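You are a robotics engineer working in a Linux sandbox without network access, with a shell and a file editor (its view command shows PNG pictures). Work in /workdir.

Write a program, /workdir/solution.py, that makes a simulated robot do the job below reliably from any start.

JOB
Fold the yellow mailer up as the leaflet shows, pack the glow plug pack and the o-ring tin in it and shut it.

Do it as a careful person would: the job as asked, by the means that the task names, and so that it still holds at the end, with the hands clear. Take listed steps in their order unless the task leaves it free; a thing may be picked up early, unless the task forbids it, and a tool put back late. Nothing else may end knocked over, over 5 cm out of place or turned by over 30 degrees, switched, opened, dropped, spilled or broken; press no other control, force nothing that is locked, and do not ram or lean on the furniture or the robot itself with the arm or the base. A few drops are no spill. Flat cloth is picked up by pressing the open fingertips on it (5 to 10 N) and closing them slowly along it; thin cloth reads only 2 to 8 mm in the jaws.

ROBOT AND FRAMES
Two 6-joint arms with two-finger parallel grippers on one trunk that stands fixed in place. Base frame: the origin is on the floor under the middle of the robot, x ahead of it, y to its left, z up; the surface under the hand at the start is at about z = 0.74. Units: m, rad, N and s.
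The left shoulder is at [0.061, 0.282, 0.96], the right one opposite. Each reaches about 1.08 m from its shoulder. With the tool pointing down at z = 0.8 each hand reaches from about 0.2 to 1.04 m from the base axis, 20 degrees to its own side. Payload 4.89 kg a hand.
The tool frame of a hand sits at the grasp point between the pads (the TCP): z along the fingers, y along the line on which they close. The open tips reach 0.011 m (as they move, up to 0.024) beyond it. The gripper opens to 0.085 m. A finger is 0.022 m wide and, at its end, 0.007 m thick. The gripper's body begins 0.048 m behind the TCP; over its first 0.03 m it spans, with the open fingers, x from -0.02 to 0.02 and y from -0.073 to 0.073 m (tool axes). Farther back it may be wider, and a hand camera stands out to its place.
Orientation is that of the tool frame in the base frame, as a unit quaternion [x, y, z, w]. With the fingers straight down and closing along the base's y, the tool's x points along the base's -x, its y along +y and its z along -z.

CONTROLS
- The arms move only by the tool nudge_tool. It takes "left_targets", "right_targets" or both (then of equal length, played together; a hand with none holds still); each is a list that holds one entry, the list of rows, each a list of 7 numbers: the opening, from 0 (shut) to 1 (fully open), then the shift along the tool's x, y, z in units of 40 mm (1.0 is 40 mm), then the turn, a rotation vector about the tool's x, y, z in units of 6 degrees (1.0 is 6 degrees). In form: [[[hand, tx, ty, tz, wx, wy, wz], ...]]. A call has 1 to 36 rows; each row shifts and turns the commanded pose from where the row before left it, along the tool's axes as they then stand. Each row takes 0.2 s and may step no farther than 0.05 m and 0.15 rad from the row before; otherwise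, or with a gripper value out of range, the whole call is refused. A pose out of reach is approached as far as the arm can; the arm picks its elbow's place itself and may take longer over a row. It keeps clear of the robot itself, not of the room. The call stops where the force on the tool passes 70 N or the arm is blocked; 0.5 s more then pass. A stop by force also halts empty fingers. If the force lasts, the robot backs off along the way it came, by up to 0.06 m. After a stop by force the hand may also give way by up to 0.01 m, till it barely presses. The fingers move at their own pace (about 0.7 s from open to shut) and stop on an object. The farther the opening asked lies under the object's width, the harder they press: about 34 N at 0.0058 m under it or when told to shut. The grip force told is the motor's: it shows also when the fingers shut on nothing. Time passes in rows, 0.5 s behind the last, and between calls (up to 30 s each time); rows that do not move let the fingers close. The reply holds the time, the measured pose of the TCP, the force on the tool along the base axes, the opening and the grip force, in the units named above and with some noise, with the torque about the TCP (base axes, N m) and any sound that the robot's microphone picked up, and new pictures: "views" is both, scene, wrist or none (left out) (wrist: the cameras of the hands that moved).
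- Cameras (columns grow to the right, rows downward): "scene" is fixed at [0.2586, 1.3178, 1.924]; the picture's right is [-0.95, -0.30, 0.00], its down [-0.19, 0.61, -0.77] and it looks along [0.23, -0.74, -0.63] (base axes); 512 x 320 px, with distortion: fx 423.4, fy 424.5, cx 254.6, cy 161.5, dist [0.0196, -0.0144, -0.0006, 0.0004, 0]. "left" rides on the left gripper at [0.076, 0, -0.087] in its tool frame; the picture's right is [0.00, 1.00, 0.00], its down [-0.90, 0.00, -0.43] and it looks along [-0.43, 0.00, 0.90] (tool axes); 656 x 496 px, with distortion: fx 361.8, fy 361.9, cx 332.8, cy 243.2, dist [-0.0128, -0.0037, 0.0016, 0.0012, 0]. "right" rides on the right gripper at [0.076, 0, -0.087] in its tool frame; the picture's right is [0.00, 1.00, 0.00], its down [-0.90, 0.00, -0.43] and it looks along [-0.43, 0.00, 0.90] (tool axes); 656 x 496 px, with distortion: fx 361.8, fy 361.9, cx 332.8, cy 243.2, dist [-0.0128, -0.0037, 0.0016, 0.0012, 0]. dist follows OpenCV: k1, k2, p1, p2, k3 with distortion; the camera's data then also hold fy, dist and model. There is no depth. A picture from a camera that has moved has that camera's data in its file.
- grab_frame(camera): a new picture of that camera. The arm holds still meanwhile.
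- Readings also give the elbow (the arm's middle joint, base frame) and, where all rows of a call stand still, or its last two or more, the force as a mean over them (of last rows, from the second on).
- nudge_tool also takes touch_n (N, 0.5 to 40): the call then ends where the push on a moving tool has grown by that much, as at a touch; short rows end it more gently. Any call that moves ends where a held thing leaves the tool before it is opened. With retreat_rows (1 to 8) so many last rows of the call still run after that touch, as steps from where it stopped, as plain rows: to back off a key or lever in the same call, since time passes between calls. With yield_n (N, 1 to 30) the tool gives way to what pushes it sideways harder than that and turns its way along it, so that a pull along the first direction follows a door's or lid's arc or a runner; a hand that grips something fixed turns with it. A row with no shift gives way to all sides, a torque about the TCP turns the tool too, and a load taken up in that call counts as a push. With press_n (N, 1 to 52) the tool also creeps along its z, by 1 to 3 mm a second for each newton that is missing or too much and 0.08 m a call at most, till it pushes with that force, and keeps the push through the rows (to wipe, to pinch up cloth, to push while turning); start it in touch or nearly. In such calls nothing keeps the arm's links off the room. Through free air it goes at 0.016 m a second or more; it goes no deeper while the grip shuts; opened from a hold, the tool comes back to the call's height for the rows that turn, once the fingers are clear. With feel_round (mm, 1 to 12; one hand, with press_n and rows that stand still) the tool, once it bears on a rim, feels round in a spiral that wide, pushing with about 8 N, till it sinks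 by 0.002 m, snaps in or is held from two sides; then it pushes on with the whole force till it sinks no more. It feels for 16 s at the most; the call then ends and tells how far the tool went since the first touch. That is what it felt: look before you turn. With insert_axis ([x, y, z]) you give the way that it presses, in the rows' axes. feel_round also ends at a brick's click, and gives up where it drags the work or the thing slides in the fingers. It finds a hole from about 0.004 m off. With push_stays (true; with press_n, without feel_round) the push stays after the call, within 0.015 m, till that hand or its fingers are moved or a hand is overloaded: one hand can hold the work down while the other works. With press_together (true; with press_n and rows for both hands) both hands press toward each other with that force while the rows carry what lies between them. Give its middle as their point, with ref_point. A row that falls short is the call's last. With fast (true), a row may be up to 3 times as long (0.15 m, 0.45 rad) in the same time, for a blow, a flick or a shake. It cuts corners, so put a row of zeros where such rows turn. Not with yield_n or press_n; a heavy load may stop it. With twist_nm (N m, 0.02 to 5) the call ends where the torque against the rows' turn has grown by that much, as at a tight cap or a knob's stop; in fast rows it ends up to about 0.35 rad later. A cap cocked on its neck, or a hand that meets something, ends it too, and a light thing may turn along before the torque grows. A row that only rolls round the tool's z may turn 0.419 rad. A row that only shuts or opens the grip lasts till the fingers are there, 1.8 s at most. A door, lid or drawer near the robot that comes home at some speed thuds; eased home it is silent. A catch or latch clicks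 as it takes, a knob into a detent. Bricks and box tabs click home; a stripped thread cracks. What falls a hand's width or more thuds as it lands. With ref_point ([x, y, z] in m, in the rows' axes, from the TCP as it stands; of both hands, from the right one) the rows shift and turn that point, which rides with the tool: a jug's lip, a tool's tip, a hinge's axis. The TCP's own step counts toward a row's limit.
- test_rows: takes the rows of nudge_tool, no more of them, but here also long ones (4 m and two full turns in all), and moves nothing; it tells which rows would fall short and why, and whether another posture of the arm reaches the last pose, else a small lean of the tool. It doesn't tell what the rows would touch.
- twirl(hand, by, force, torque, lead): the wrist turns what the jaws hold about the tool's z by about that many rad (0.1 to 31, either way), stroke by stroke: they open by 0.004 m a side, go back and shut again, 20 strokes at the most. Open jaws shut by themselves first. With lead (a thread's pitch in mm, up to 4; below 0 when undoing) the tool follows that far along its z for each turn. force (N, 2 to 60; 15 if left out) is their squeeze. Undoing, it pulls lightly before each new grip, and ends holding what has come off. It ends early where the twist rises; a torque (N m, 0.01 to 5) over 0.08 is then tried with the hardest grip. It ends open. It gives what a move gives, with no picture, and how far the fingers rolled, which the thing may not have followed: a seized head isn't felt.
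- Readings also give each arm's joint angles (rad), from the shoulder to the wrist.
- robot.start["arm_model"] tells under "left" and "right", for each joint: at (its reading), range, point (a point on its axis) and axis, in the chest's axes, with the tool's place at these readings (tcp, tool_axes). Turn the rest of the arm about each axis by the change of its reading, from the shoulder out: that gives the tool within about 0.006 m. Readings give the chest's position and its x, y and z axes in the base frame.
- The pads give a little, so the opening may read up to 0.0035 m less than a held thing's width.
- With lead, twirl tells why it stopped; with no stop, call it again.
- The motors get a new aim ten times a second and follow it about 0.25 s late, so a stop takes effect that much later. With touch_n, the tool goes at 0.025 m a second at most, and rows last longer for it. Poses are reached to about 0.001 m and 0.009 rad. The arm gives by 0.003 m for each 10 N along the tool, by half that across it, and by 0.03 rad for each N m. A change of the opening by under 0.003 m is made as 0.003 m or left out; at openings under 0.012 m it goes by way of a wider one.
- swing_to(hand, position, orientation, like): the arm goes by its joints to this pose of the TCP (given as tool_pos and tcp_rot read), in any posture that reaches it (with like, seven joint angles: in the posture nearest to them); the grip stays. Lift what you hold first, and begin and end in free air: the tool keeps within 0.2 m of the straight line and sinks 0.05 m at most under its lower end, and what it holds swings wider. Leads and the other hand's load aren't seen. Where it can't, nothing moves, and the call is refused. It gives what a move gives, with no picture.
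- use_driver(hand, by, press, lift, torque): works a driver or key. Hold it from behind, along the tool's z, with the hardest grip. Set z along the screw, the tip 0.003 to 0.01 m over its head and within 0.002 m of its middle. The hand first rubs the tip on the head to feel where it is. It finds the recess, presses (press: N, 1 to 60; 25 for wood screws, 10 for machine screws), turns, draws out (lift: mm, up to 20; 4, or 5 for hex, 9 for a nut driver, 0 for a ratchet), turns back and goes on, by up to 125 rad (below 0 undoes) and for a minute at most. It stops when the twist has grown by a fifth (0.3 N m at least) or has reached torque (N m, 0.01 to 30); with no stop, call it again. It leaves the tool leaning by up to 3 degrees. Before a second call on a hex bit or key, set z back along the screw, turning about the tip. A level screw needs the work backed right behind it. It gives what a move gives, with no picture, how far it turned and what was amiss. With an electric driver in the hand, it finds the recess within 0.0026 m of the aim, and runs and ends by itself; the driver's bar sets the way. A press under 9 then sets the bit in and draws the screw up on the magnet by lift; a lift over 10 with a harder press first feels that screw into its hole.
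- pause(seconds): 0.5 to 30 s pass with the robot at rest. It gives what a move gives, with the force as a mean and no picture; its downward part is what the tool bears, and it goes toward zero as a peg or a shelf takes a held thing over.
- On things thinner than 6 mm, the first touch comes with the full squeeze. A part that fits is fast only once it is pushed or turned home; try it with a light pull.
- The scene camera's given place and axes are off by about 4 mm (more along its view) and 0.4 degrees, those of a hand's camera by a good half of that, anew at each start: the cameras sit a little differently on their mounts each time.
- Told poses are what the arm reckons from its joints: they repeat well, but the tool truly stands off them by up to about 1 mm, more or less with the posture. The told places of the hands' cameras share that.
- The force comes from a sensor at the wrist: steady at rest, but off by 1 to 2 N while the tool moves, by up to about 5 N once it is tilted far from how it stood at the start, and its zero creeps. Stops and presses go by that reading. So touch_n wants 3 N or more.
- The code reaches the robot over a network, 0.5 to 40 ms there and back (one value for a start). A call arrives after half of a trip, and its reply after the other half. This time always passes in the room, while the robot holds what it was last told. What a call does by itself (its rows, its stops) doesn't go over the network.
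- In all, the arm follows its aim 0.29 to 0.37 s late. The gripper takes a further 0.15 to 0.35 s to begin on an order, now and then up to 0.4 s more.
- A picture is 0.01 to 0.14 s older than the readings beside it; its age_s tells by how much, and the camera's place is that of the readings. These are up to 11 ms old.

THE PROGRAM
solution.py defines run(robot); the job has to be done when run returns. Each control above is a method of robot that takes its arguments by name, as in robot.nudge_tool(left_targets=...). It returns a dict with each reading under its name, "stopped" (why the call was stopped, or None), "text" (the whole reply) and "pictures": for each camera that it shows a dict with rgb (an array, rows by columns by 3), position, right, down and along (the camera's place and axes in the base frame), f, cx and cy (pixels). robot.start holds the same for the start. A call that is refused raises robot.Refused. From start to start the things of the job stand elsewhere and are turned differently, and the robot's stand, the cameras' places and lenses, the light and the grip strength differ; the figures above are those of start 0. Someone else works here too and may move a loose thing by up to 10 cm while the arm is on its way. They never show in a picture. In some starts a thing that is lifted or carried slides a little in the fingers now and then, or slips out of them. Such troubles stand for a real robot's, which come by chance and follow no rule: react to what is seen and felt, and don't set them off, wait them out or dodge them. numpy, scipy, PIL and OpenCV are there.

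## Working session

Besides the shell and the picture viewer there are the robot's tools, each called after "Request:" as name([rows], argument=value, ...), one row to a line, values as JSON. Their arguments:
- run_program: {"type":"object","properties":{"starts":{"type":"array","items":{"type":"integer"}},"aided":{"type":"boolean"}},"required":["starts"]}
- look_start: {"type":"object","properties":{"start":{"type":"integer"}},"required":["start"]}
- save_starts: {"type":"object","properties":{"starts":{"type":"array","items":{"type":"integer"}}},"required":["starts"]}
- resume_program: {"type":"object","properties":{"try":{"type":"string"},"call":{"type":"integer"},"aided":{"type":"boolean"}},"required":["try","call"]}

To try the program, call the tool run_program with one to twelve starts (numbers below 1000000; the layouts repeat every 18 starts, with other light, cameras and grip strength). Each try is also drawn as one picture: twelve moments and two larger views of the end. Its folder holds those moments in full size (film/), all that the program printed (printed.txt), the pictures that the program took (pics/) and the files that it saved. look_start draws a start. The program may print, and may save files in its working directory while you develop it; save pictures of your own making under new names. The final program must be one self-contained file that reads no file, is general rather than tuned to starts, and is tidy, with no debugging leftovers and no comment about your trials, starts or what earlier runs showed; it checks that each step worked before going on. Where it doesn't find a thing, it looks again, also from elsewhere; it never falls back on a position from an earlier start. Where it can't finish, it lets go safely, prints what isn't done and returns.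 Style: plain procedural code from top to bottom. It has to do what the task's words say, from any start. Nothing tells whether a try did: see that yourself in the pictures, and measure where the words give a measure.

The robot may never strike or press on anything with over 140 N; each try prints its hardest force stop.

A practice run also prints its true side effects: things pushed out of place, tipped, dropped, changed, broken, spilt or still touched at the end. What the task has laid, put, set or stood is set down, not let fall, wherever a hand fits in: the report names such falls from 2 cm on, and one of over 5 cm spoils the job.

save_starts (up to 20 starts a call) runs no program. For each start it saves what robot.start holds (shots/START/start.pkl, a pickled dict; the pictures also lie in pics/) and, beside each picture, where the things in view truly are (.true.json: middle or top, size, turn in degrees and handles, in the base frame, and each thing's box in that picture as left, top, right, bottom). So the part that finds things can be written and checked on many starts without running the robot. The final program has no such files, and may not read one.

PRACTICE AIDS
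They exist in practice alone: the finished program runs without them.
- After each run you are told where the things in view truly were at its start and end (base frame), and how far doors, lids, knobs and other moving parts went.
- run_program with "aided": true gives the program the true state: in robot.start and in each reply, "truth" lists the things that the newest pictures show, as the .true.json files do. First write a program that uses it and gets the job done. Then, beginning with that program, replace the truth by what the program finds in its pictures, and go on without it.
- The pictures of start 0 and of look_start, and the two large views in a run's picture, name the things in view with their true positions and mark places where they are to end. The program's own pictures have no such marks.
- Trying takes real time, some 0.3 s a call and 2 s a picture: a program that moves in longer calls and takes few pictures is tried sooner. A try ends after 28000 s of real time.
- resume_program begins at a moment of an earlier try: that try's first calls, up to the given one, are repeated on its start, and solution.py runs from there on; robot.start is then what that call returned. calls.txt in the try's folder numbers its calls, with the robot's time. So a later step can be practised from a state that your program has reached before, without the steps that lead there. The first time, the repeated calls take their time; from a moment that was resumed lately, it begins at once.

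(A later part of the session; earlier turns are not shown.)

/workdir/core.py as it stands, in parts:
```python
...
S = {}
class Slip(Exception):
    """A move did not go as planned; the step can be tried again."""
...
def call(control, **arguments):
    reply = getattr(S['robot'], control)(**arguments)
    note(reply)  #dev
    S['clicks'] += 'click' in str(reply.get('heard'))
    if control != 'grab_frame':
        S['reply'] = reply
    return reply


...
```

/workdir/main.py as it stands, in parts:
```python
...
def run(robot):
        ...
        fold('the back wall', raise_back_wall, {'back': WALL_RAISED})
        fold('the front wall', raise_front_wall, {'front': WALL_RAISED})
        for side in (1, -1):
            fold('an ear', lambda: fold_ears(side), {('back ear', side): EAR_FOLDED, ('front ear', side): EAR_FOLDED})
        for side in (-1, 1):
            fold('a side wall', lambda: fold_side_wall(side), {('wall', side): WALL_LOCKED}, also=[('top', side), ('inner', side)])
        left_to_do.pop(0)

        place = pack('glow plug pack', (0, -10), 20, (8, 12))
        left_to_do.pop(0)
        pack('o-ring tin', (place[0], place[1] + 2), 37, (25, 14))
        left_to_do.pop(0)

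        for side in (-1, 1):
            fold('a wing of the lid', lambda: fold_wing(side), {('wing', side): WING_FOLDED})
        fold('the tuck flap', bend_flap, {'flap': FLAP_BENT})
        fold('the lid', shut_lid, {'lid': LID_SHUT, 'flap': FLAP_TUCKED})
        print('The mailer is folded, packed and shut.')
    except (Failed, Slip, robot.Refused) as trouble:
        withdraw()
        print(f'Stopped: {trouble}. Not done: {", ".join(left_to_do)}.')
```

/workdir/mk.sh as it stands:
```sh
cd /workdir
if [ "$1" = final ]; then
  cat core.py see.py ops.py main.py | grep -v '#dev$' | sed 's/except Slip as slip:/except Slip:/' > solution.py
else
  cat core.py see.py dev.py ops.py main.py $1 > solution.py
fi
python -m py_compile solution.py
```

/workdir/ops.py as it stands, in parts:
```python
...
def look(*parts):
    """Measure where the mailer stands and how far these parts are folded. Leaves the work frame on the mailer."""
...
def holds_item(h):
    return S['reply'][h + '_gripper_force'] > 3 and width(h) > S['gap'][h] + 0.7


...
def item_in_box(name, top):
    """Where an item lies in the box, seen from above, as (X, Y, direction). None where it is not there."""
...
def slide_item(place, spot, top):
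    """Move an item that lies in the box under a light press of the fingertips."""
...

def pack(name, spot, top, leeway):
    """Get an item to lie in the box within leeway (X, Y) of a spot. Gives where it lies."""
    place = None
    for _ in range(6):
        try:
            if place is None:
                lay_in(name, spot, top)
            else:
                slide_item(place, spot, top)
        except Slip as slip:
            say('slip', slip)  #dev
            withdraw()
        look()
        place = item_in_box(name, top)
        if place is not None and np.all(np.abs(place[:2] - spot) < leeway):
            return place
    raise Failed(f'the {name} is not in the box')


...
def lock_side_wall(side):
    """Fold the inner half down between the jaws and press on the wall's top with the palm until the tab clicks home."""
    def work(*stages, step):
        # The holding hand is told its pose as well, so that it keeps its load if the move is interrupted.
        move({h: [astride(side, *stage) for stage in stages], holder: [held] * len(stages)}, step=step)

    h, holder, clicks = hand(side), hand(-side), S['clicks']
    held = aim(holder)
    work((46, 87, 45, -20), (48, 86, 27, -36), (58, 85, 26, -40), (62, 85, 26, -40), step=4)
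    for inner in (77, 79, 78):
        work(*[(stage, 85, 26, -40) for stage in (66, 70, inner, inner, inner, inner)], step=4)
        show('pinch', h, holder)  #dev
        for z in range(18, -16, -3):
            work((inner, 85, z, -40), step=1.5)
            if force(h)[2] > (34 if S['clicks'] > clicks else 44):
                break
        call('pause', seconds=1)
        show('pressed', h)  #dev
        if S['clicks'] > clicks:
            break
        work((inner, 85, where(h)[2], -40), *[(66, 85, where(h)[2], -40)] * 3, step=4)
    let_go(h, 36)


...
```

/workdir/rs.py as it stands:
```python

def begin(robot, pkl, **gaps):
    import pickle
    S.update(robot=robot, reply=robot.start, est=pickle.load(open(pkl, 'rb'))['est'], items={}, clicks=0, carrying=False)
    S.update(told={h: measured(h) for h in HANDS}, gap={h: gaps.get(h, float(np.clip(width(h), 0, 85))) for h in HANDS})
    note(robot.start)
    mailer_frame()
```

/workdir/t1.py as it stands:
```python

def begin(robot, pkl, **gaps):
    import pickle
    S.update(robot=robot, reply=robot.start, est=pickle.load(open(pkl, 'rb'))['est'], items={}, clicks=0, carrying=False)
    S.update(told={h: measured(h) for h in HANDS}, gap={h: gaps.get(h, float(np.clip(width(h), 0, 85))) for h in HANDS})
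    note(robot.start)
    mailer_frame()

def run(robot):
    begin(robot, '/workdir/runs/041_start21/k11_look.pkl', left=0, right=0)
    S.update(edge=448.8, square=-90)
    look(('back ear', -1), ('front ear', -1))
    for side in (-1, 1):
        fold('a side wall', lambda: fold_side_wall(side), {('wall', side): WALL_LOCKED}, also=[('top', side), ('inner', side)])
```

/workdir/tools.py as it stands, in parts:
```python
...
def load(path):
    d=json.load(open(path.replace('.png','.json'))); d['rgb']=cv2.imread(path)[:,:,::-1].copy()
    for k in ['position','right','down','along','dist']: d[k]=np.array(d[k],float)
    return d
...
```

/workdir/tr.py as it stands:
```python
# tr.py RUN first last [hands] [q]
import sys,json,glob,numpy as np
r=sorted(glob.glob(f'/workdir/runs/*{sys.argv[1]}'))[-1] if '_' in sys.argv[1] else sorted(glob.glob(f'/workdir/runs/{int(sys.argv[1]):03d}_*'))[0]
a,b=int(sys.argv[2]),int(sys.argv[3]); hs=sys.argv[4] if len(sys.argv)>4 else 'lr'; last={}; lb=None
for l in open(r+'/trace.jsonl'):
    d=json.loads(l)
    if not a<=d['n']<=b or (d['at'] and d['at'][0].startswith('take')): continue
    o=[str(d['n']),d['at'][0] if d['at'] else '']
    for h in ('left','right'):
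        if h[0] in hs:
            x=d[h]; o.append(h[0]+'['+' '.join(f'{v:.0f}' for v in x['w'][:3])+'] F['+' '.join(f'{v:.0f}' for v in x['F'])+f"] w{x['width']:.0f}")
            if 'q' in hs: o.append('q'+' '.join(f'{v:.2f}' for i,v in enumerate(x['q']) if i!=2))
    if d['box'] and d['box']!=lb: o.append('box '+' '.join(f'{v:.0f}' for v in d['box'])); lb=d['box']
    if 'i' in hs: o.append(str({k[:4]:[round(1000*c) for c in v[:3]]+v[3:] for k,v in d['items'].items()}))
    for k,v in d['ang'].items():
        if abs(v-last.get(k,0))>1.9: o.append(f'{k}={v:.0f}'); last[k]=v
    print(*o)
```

```bash
cd /workdir && sed -i "s/S\['reply'\]\[h + '_gripper_force'\] > 3 and/S['reply'][h + '_gripper_force'] > 1 and/; s/for inner in (77, 79, 78):/for inner in (77, 79, 76):/" ops.py && grep -n "gripper_force'\] > 1\|77, 79, 76" ops.py; grep -h "glow plug pack \[" runs/04[45]*/log.txt | awk '{print $(NF-1), $NF}' | tr '\n' ';'; echo; python - <<'E'
import json,glob,os
for s in range(18):
    T={}
    for f in glob.glob(f'/workdir/shots/{s}/pics/*.true.json'):
        d=json.load(open(f)); d=d if isinstance(d,list) else d.get('things',d)
        for t in d: T[t['name']]=t
    o=[]
    for n,t in T.items():
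        if 'yellow mailer ' in n: continue
        c=t.get('centre') or t.get('middle')
        o.append(f"{n[:8]}:{c[0]*1000:.0f},{c[1]*1000:.0f},{t.get('yaw')}"+(str(t.get('size')) if n=='leaflet' and s<2 else ''))
    print(s,*sorted(o))
E
```

```text
80:    return S['reply'][h + '_gripper_force'] > 1 and width(h) > S['gap'][h] + 0.7
514:    for inner in (77, 79, 76):
41.5 7.5;41.5 11.3;42.1 5.7;41.6 5.5;41.6 7.4;42.0 6.8;42.0 7.0;41.6 10.0;41.6 10.5;42.0 9.4;41.6 9.3;41.5 9.6;41.5 9.9;42.0 9.2;42.0 9.0;41.4 8.2;41.4 7.7;41.4 6.1;41.4 7.3;
0 glow plu:641,407,-94.0 o-ring t:667,-318,173.0 yellow m:666,14,-103.0
1 glow plu:643,298,-25.0 o-ring t:738,-268,80.0 yellow m:625,3,-66.0
2 glow plu:842,278,177.0 o-ring t:583,-308,-119.0 yellow m:774,-42,-28.0
3 glow plu:718,223,102.0 o-ring t:532,-498,-88.0 yellow m:633,-120,-104.0
4 glow plu:666,419,-97.0 leaflet:946,-125,-105.0 o-ring t:603,-162,78.0 yellow m:610,107,-71.0
5 glow plu:845,436,34.0 o-ring t:734,-261,47.0 yellow m:752,-23,-56.0
6 glow plu:697,412,-169.0 o-ring t:779,-341,34.0 yellow m:767,-21,172.0
7 glow plu:716,431,-72.0 o-ring t:728,-199,113.0 yellow m:611,102,-101.0
8 glow plu:822,186,-43.0 o-ring t:730,-315,-41.0 yellow m:603,-120,-95.0
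9 glow plu:553,292,155.0 o-ring t:779,-377,47.0 yellow m:696,-153,-13.0
10 glow plu:744,255,-31.0 o-ring t:823,-404,-94.0 yellow m:808,-43,-175.0
11 glow plu:672,321,4.0 o-ring t:578,-255,176.0 yellow m:614,56,-108.0
12 glow plu:583,387,-159.0 o-ring t:730,-175,-130.0 yellow m:615,136,-170.0
13 glow plu:737,244,162.0 o-ring t:652,-337,94.0 yellow m:689,16,78.0
14 glow plu:623,302,-10.0 o-ring t:782,-321,-117.0 yellow m:748,13,119.0
15 glow plu:665,439,56.0 o-ring t:697,-168,117.0 yellow m:759,137,86.0
16 glow plu:701,250,-83.0 o-ring t:539,-286,-61.0 yellow m:612,0,-89.0
17 glow plu:712,124,-15.0 o-ring t:657,-434,169.0 yellow m:659,-109,70.0
```

```bash
cd /workdir && python - <<'E'
s=open('ops.py').read()
s=s.replace('''def pack(name, spot, top, leeway):
    """Get an item to lie in the box within leeway (X, Y) of a spot. Gives where it lies."""''','''def pack(name, spot, top, least, most):
    """Lay an item on a spot in the box, and see that its middle lies between least and most (X, Y). Gives where it lies."""''')
s=s.replace("if place is not None and np.all(np.abs(place[:2] - spot) < leeway):","if place is not None and np.all(place[:2] > least) and np.all(place[:2] < most):")
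open('ops.py','w').write(s)
s=open('main.py').read()
s=s.replace('''        place = pack('glow plug pack', (0, -10), 20, (8, 12))
        left_to_do.pop(0)
        pack('o-ring tin', (place[0], place[1] + 2), 37, (25, 14))
''','''        # The tin goes on top of the pack, and both keep clear of where the lid's wings and flap will come.
        x, y, _ = pack('glow plug pack', (0, -10), 20, least=(-8, -20), most=(8, 2))
        left_to_do.pop(0)
        pack('o-ring tin', (x, max(y + 2, -10)), 37, least=(-36, -17), most=(36, 45))
''')
s=s.replace("except (Failed, Slip, robot.Refused) as trouble:","except (Failed, Slip) as trouble:")
open('main.py','w').write(s)
s=open('core.py').read()
s=s.replace('''    reply = getattr(S['robot'], control)(**arguments)
''','''    try:
        reply = getattr(S['robot'], control)(**arguments)
    except S['robot'].Refused as refusal:
        raise Slip(f'a move was refused ({refusal})') from refusal
''')
open('core.py','w').write(s)
E
python - <<'E'
import pickle,glob
for f in sorted(glob.glob('/workdir/runs/045_start44/k*look.pkl')): print(f[-12:],pickle.load(open(f,'rb'))['call'],end='; ')
E
```

```text
k10_look.pkl 104; k11_look.pkl 125; k12_look.pkl 145; k13_look.pkl 165; k14_look.pkl 198; k15_look.pkl 231; k18_look.pkl 248; k22_look.pkl 268; k24_look.pkl 286; k25_look.pkl 301; k26_look.pkl 318; k27_look.pkl 335; 
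```

```bash
cd /workdir && cat rs.py > t1.py && cat >> t1.py <<'E'

def run(robot):
    begin(robot, '/workdir/runs/045_start44/k18_look.pkl', left=0, right=0)
    S.update(edge=448.8, square=-90)
    look()
    place = item_in_box('glow plug pack', 20)
    for spot in ((10, 14), (0, -10)):
        slide_item(place, spot, 20)
        look()
        place = item_in_box('glow plug pack', 20)
    x, y, _ = place
    place = pack('o-ring tin', (x, max(y + 2, -10)), 37, least=(-36, -17), most=(36, 45))
    for spot in ((35, -8), (0, -8)):
        slide_item(place, spot, 37)
        look()
        place = item_in_box('o-ring tin', 37)
E
sh mk.sh t1.py
```

```text
(no output)
```

Request:
resume_program(try="045_start44", call=248, aided=true)

```text
start 44: the program ran to its end; ended at 605 s after 73 calls; force stops 0; side effects: none; picture: runs/046_start44/film.png
truly, at the start (base frame, m): yellow mailer middle [0.603, -0.12, 0.741], turned -95.0 degrees; glow plug pack middle [0.822, 0.186, 0.748], turned -43.0 degrees; yellow mailer inside top [0.607, -0.12, 0.743], turned -95.0 degrees; o-ring tin middle [0.73, -0.315, 0.748], turned -41.0 degrees; yellow mailer right inner wall middle [0.587, -0.297, 0.741], turned to -0.0 degrees (shut 90.0, open 0.0); yellow mailer right wall top middle [0.59, -0.265, 0.741], turned to -0.0 degrees (shut 90.0, open 0.0); yellow mailer right outer wall middle [0.593, -0.232, 0.741], turned to -0.0 degrees (shut 90.0, open 0.0); yellow mailer right front ear middle [0.515, -0.214, 0.741], turned to -0.0 degrees (shut 90.0, open 0.0); yellow mailer right back ear middle [0.673, -0.229, 0.741], turned to 0.0 degrees (shut 90.0, open 0.0); yellow mailer front wall middle [0.523, -0.112, 0.741], turned to 0.0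 degrees (shut 90.0, open 0.0); yellow mailer back wall middle [0.684, -0.127, 0.741], turned to -0.0 degrees (shut 90.0, open 0.0); yellow mailer right lid wing middle [0.755, -0.228, 0.741], turned to 0.0 degrees (shut 90.0, open 0.0); yellow mailer lid middle [0.763, -0.134, 0.741], turned to -0.0 degrees (shut 90.0, open 0.0); yellow mailer left front ear middle [0.534, -0.01, 0.741], turned to -0.0 degrees (shut 90.0, open 0.0); yellow mailer left outer wall middle [0.614, -0.007, 0.741], turned to -0.0 degrees (shut 90.0, open 0.0); yellow mailer left back ear middle [0.692, -0.025, 0.741], turned to 0.0 degrees (shut 90.0, open 0.0)
truly, at the end (base frame, m): yellow mailer middle [0.567, -0.009, 0.741], turned -93.0 degrees; glow plug pack middle [0.562, -0.007, 0.751], turned -94.0 degrees; yellow mailer inside top [0.571, -0.009, 0.743], turned -93.0 degrees; o-ring tin middle [0.559, -0.01, 0.768], turned -45.0 degrees; yellow mailer left lid wing middle [0.623, 0.082, 0.851], turned to 0.0 degrees (shut 90.0, open 0.0); yellow mailer right lid wing middle [0.614, -0.105, 0.851], turned to 0.0 degrees (shut 90.0, open 0.0); yellow mailer tuck flap middle [0.619, -0.011, 0.926], turned to 1.1 degrees (shut 90.0, open 0.0); yellow mailer left wall top middle [0.571, 0.071, 0.8], turned to 93.2 degrees (shut 90.0, open 0.0); yellow mailer right wall top middle [0.563, -0.089, 0.8], turned to 93.5 degrees (shut 90.0, open 0.0); yellow mailer left front ear middle [0.542, 0.073, 0.77], turned to 89.4 degrees (shut 90.0, open 0.0); yellow mailer right front ear middle [0.534, -0.087, 0.77], turned to 89.4 degrees (shut 90.0, open 0.0); yellow mailer left outer wall middle [0.571, 0.075, 0.771], turned to 89.5 degrees (shut 90.0, open 0.0); yellow mailer right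 outer wall middle [0.563, -0.092, 0.771], turned to 89.5 degrees (shut 90.0, open 0.0); yellow mailer left inner wall middle [0.571, 0.068, 0.771], turned to 86.1 degrees (shut 90.0, open 0.0); yellow mailer right inner wall middle [0.564, -0.085, 0.771], turned to 85.8 degrees (shut 90.0, open 0.0); yellow mailer lid middle [0.619, -0.011, 0.85], turned to -0.1 degrees (shut 90.0, open 0.0)
truly, parts that move: yellow mailer right inner wall turns from 90 (shut) to 0 (open) degrees: -0 at the start, -0 to 105.4 on the way, 85.8 at the end; yellow mailer right wall top turns from 90 (shut) to 0 (open) degrees: -0 at the start, -0 to 99.3 on the way, 93.5 at the end; yellow mailer right outer wall turns from 90 (shut) to 0 (open) degrees: -0 at the start, -0 to 90.4 on the way, 89.5 at the end; yellow mailer right front ear turns from 90 (shut) to 0 (open) degrees: -0 at the start, -13.4 to 147.6 on the way, 89.4 at the end; yellow mailer right back ear turns from 90 (shut) to 0 (open) degrees: 0 at the start, -1.8 to 140.3 on the way, 89.4 at the end; yellow mailer front wall turns from 90 (shut) to 0 (open) degrees: 0 at the start, -2.7 to 141.3 on the way, 89.9 at the end; yellow mailer back wall turns from 90 (shut) to 0 (open) degrees: -0 at the start, -0.2 to 135.2 on the way, 89.9 at the end; yellow mailer right lid wing turns from 90 (shut) to 0 (open) degrees: 0 at the start, 0 to 0 on the way, 0 at the end
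```

```bash
cd /workdir && cat runs/046_start44/log.txt; python tr.py 46 1 90 li | grep -E "slide|shift" | cut -c1-190
```

```text
[4] look 0.81 559 4 -94 [ 1.5  1.  -0.1 -2.3]
[7] glow plug pack inside [ -2.   -4.3 179.4]
[15] look 0.77 572 -7 -93 [ 1.9 -0.1 -0.1 -2.3]
[18] glow plug pack inside [ -3.3  -4.3 179. ]
[26] look 0.71 569 -9 -93 [ 2.4 -0.3 -0.1 -2.3]
[29] glow plug pack inside [ -3.1  -5.1 179.2]
[40] o-ring tin [ 730.  -348.8   90. ] grip 53.2 17.3
[44] down r:[-4 -3 27] F[0.6 0.6 0.5] w53.2 lt=93 li=86 rt=94 ri=86
[49] look 0.77 569 -9 -93 [ 2.2  0.2 -0.2 -2.3]
[52] o-ring tin inside [ -5.   -2.  228.2]
[60] look 0.86 570 -9 -93 [ 2.5  0.  -0.2 -2.3]
[63] o-ring tin inside [ 35.3  -7.6 138.2]
[71] look 0.77 569 -9 -93 [ 2.4 -0.1 -0.2 -2.3]
[74] o-ring tin inside [ -0.2  -8.4 216.9]
8 slide_item:884 l[-2 -5 82] F[0 0 0] w0 {'glow': [552, 6, 751, -94.0, 0], 'o-ri': [729, -347, 748, -41.0, 0]}
9 slide_item:885 l[-3 -5 23] F[1 1 -0] w0 {'glow': [552, 6, 751, -94.0, 0], 'o-ri': [729, -347, 748, -41.0, 0]}
10 slide_item:886 l[10 14 22] F[-1 -2 4] w0 box 570 -7 -93 0 {'glow': [565, -4, 751, -94.0, 0], 'o-ri': [729, -347, 748, -41.0, 0]} rbe=89
11 shift:213 l[9 14 51] F[1 0 -1] w0 {'glow': [565, -4, 751, -94.0, 0], 'o-ri': [729, -347, 748, -41.0, 0]}
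12 shift:213 l[10 -17 221] F[1 1 -0] w0 {'glow': [565, -4, 751, -94.0, 0], 'o-ri': [729, -347, 748, -41.0, 0]}
19 slide_item:884 l[-3 -4 83] F[1 1 0] w0 {'glow': [565, -4, 751, -94.0, 0], 'o-ri': [729, -347, 748, -41.0, 0]}
20 slide_item:885 l[-3 -4 23] F[1 0 0] w0 {'glow': [565, -4, 751, -94.0, 0], 'o-ri': [729, -347, 748, -41.0, 0]}
21 slide_item:886 l[-1 -7 22] F[-1 3 6] w0 box 567 -9 -93 0 {'glow': [562, -7, 751, -94.0, 0], 'o-ri': [729, -347, 748, -41.0, 0]}
22 shift:213 l[-0 -9 50] F[0 0 -1] w0 {'glow': [562, -7, 751, -94.0, 0], 'o-ri': [729, -347, 748, -41.0, 0]}
23 shift:213 l[0 -39 220] F[1 0 -0] w0 {'glow': [562, -7, 751, -94.0, 0], 'o-ri': [729, -347, 748, -41.0, 0]}
41 shift:213 l[-229 642 420] F[0 -0 0] w0 {'glow': [562, -7, 751, -94.0, 0], 'o-ri': [729, -348, 760, -41.0, 0]}
44 shift:213 l[-242 59 420] F[1 -0 1] w0 {'glow': [562, -7, 751, -94.0, 0], 'o-ri': [566, -5, 770, -44.0, 4]}
53 slide_item:884 l[-4 -2 99] F[0 0 0] w0 {'glow': [562, -7, 751, -94.0, 0], 'o-ri': [566, -5, 768, -45.0, 0]}
54 slide_item:885 l[-5 -2 39] F[0 -1 3] w0 {'glow': [562, -7, 751, -94.0, 0], 'o-ri': [566, -5, 768, -45.0, 0]}
55 slide_item:886 l[35 -7 39] F[-1 1 4] w0 {'glow': [562, -7, 751, -94.0, 0], 'o-ri': [558, -44, 768, -45.0, 0]}
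56 shift:213 l[35 -8 67] F[1 1 -1] w0 {'glow': [562, -7, 751, -94.0, 0], 'o-ri': [558, -45, 768, -45.0, 0]}
57 shift:213 l[35 -38 237] F[1 1 -0] w0 {'glow': [562, -7, 751, -94.0, 0], 'o-ri': [558, -45, 768, -45.0, 0]}
64 slide_item:884 l[35 -7 100] F[1 0 -0] w0 {'glow': [562, -7, 751, -94.0, 0], 'o-ri': [558, -45, 768, -45.0, 0]}
65 slide_item:885 l[35 -7 41] F[1 1 0] w0 {'glow': [562, -7, 751, -94.0, 0], 'o-ri': [558, -45, 768, -45.0, 0]}
66 slide_item:886 l[1 -7 39] F[3 0 5] w0 {'glow': [562, -7, 751, -94.0, 0], 'o-ri': [560, -10, 768, -45.0, 0]}
67 shift:213 l[0 -7 67] F[1 1 -1] w0 {'glow': [562, -7, 751, -94.0, 0], 'o-ri': [559, -10, 768, -45.0, 0]}
68 shift:213 l[0 -37 237] F[1 1 -0] w0 {'glow': [562, -7, 751, -94.0, 0], 'o-ri': [559, -10, 768, -45.0, 0]}
```

```bash
cd /workdir && cat mk.sh && wc -l core.py see.py ops.py main.py dev.py && cat main.py && cat t1.py
```

```text
cd /workdir
if [ "$1" = final ]; then
  cat core.py see.py ops.py main.py | grep -v '#dev$' | sed 's/except Slip as slip:/except Slip:/' > solution.py
else
  cat core.py see.py dev.py ops.py main.py $1 > solution.py
fi
python -m py_compile solution.py
  264 core.py
  329 see.py
  619 ops.py
   65 main.py
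   60 dev.py
 1337 total


# ---------------------------------------------------------------- the job

# The least angles at which a part counts as folded.
WALL_RAISED, EAR_FOLDED, WALL_LOCKED, WING_FOLDED, FLAP_BENT, FLAP_TUCKED, LID_SHUT = 66, 64, 84, 76, 36, 82, 86.5


def fold(what, action, least, also=()):
    """Do a step until each part in least is seen folded that far. The parts in also are measured when it has failed."""
    for _ in range(4):
        try:
            action()
        except Slip as slip:
            say('slip', slip)  #dev
            withdraw()
        look(*least)
        if all(S['est'][name] >= angle for name, angle in least.items()):
            return
        if also:
            look(*least, *also)
    raise Failed(f'{what} did not stay folded')


def find_table():
    (S['edge'], S['square']), shots = search('edge of the table', find_edge, least=2)
    S['est'] = find_blank(shots) or search('mailer', find_blank)[0]
    keep('edge', shots)  #dev
    calibrate()
    S['edge'], S['square'] = find_edge(shots) or (S['edge'], S['square'])
    say('edge', round(S['edge'], 1), round(S['square'], 1))  #dev


def run(robot):
    S.update(robot=robot, reply=robot.start, est=first_estimate(), items={}, clicks=0, carrying=False)
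    S.update(told={h: measured(h) for h in HANDS}, gap={h: float(np.clip(width(h), 0, 85)) for h in HANDS})
    left_to_do = ['folding the mailer up', 'packing the glow plug pack', 'packing the o-ring tin', 'shutting the mailer']
    try:
        find_table()
        clear_table()
        position_blank(6)
        calibrate()

        fold('the back wall', raise_back_wall, {'back': WALL_RAISED})
        fold('the front wall', raise_front_wall, {'front': WALL_RAISED})
        for side in (1, -1):
            fold('an ear', lambda: fold_ears(side), {('back ear', side): EAR_FOLDED, ('front ear', side): EAR_FOLDED})
        for side in (-1, 1):
            fold('a side wall', lambda: fold_side_wall(side), {('wall', side): WALL_LOCKED}, also=[('top', side), ('inner', side)])
        left_to_do.pop(0)

        # The tin goes on top of the pack, and both keep clear of where the lid's wings and flap will come.
        x, y, _ = pack('glow plug pack', (0, -10), 20, least=(-8, -20), most=(8, 2))
        left_to_do.pop(0)
        pack('o-ring tin', (x, max(y + 2, -10)), 37, least=(-36, -17), most=(36, 45))
        left_to_do.pop(0)

        for side in (-1, 1):
            fold('a wing of the lid', lambda: fold_wing(side), {('wing', side): WING_FOLDED})
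        fold('the tuck flap', bend_flap, {'flap': FLAP_BENT})
        fold('the lid', shut_lid, {'lid': LID_SHUT, 'flap': FLAP_TUCKED})
        print('The mailer is folded, packed and shut.')
    except (Failed, Slip) as trouble:
        withdraw()
        print(f'Stopped: {trouble}. Not done: {", ".join(left_to_do)}.')

def begin(robot, pkl, **gaps):
    import pickle
    S.update(robot=robot, reply=robot.start, est=pickle.load(open(pkl, 'rb'))['est'], items={}, clicks=0, carrying=False)
    S.update(told={h: measured(h) for h in HANDS}, gap={h: gaps.get(h, float(np.clip(width(h), 0, 85))) for h in HANDS})
    note(robot.start)
    mailer_frame()

def run(robot):
    begin(robot, '/workdir/runs/045_start44/k18_look.pkl', left=0, right=0)
    S.update(edge=448.8, square=-90)
    look()
    place = item_in_box('glow plug pack', 20)
    for spot in ((10, 14), (0, -10)):
        slide_item(place, spot, 20)
        look()
        place = item_in_box('glow plug pack', 20)
    x, y, _ = place
    place = pack('o-ring tin', (x, max(y + 2, -10)), 37, least=(-36, -17), most=(36, 45))
    for spot in ((35, -8), (0, -8)):
        slide_item(place, spot, 37)
        look()
        place = item_in_box('o-ring tin', 37)
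```

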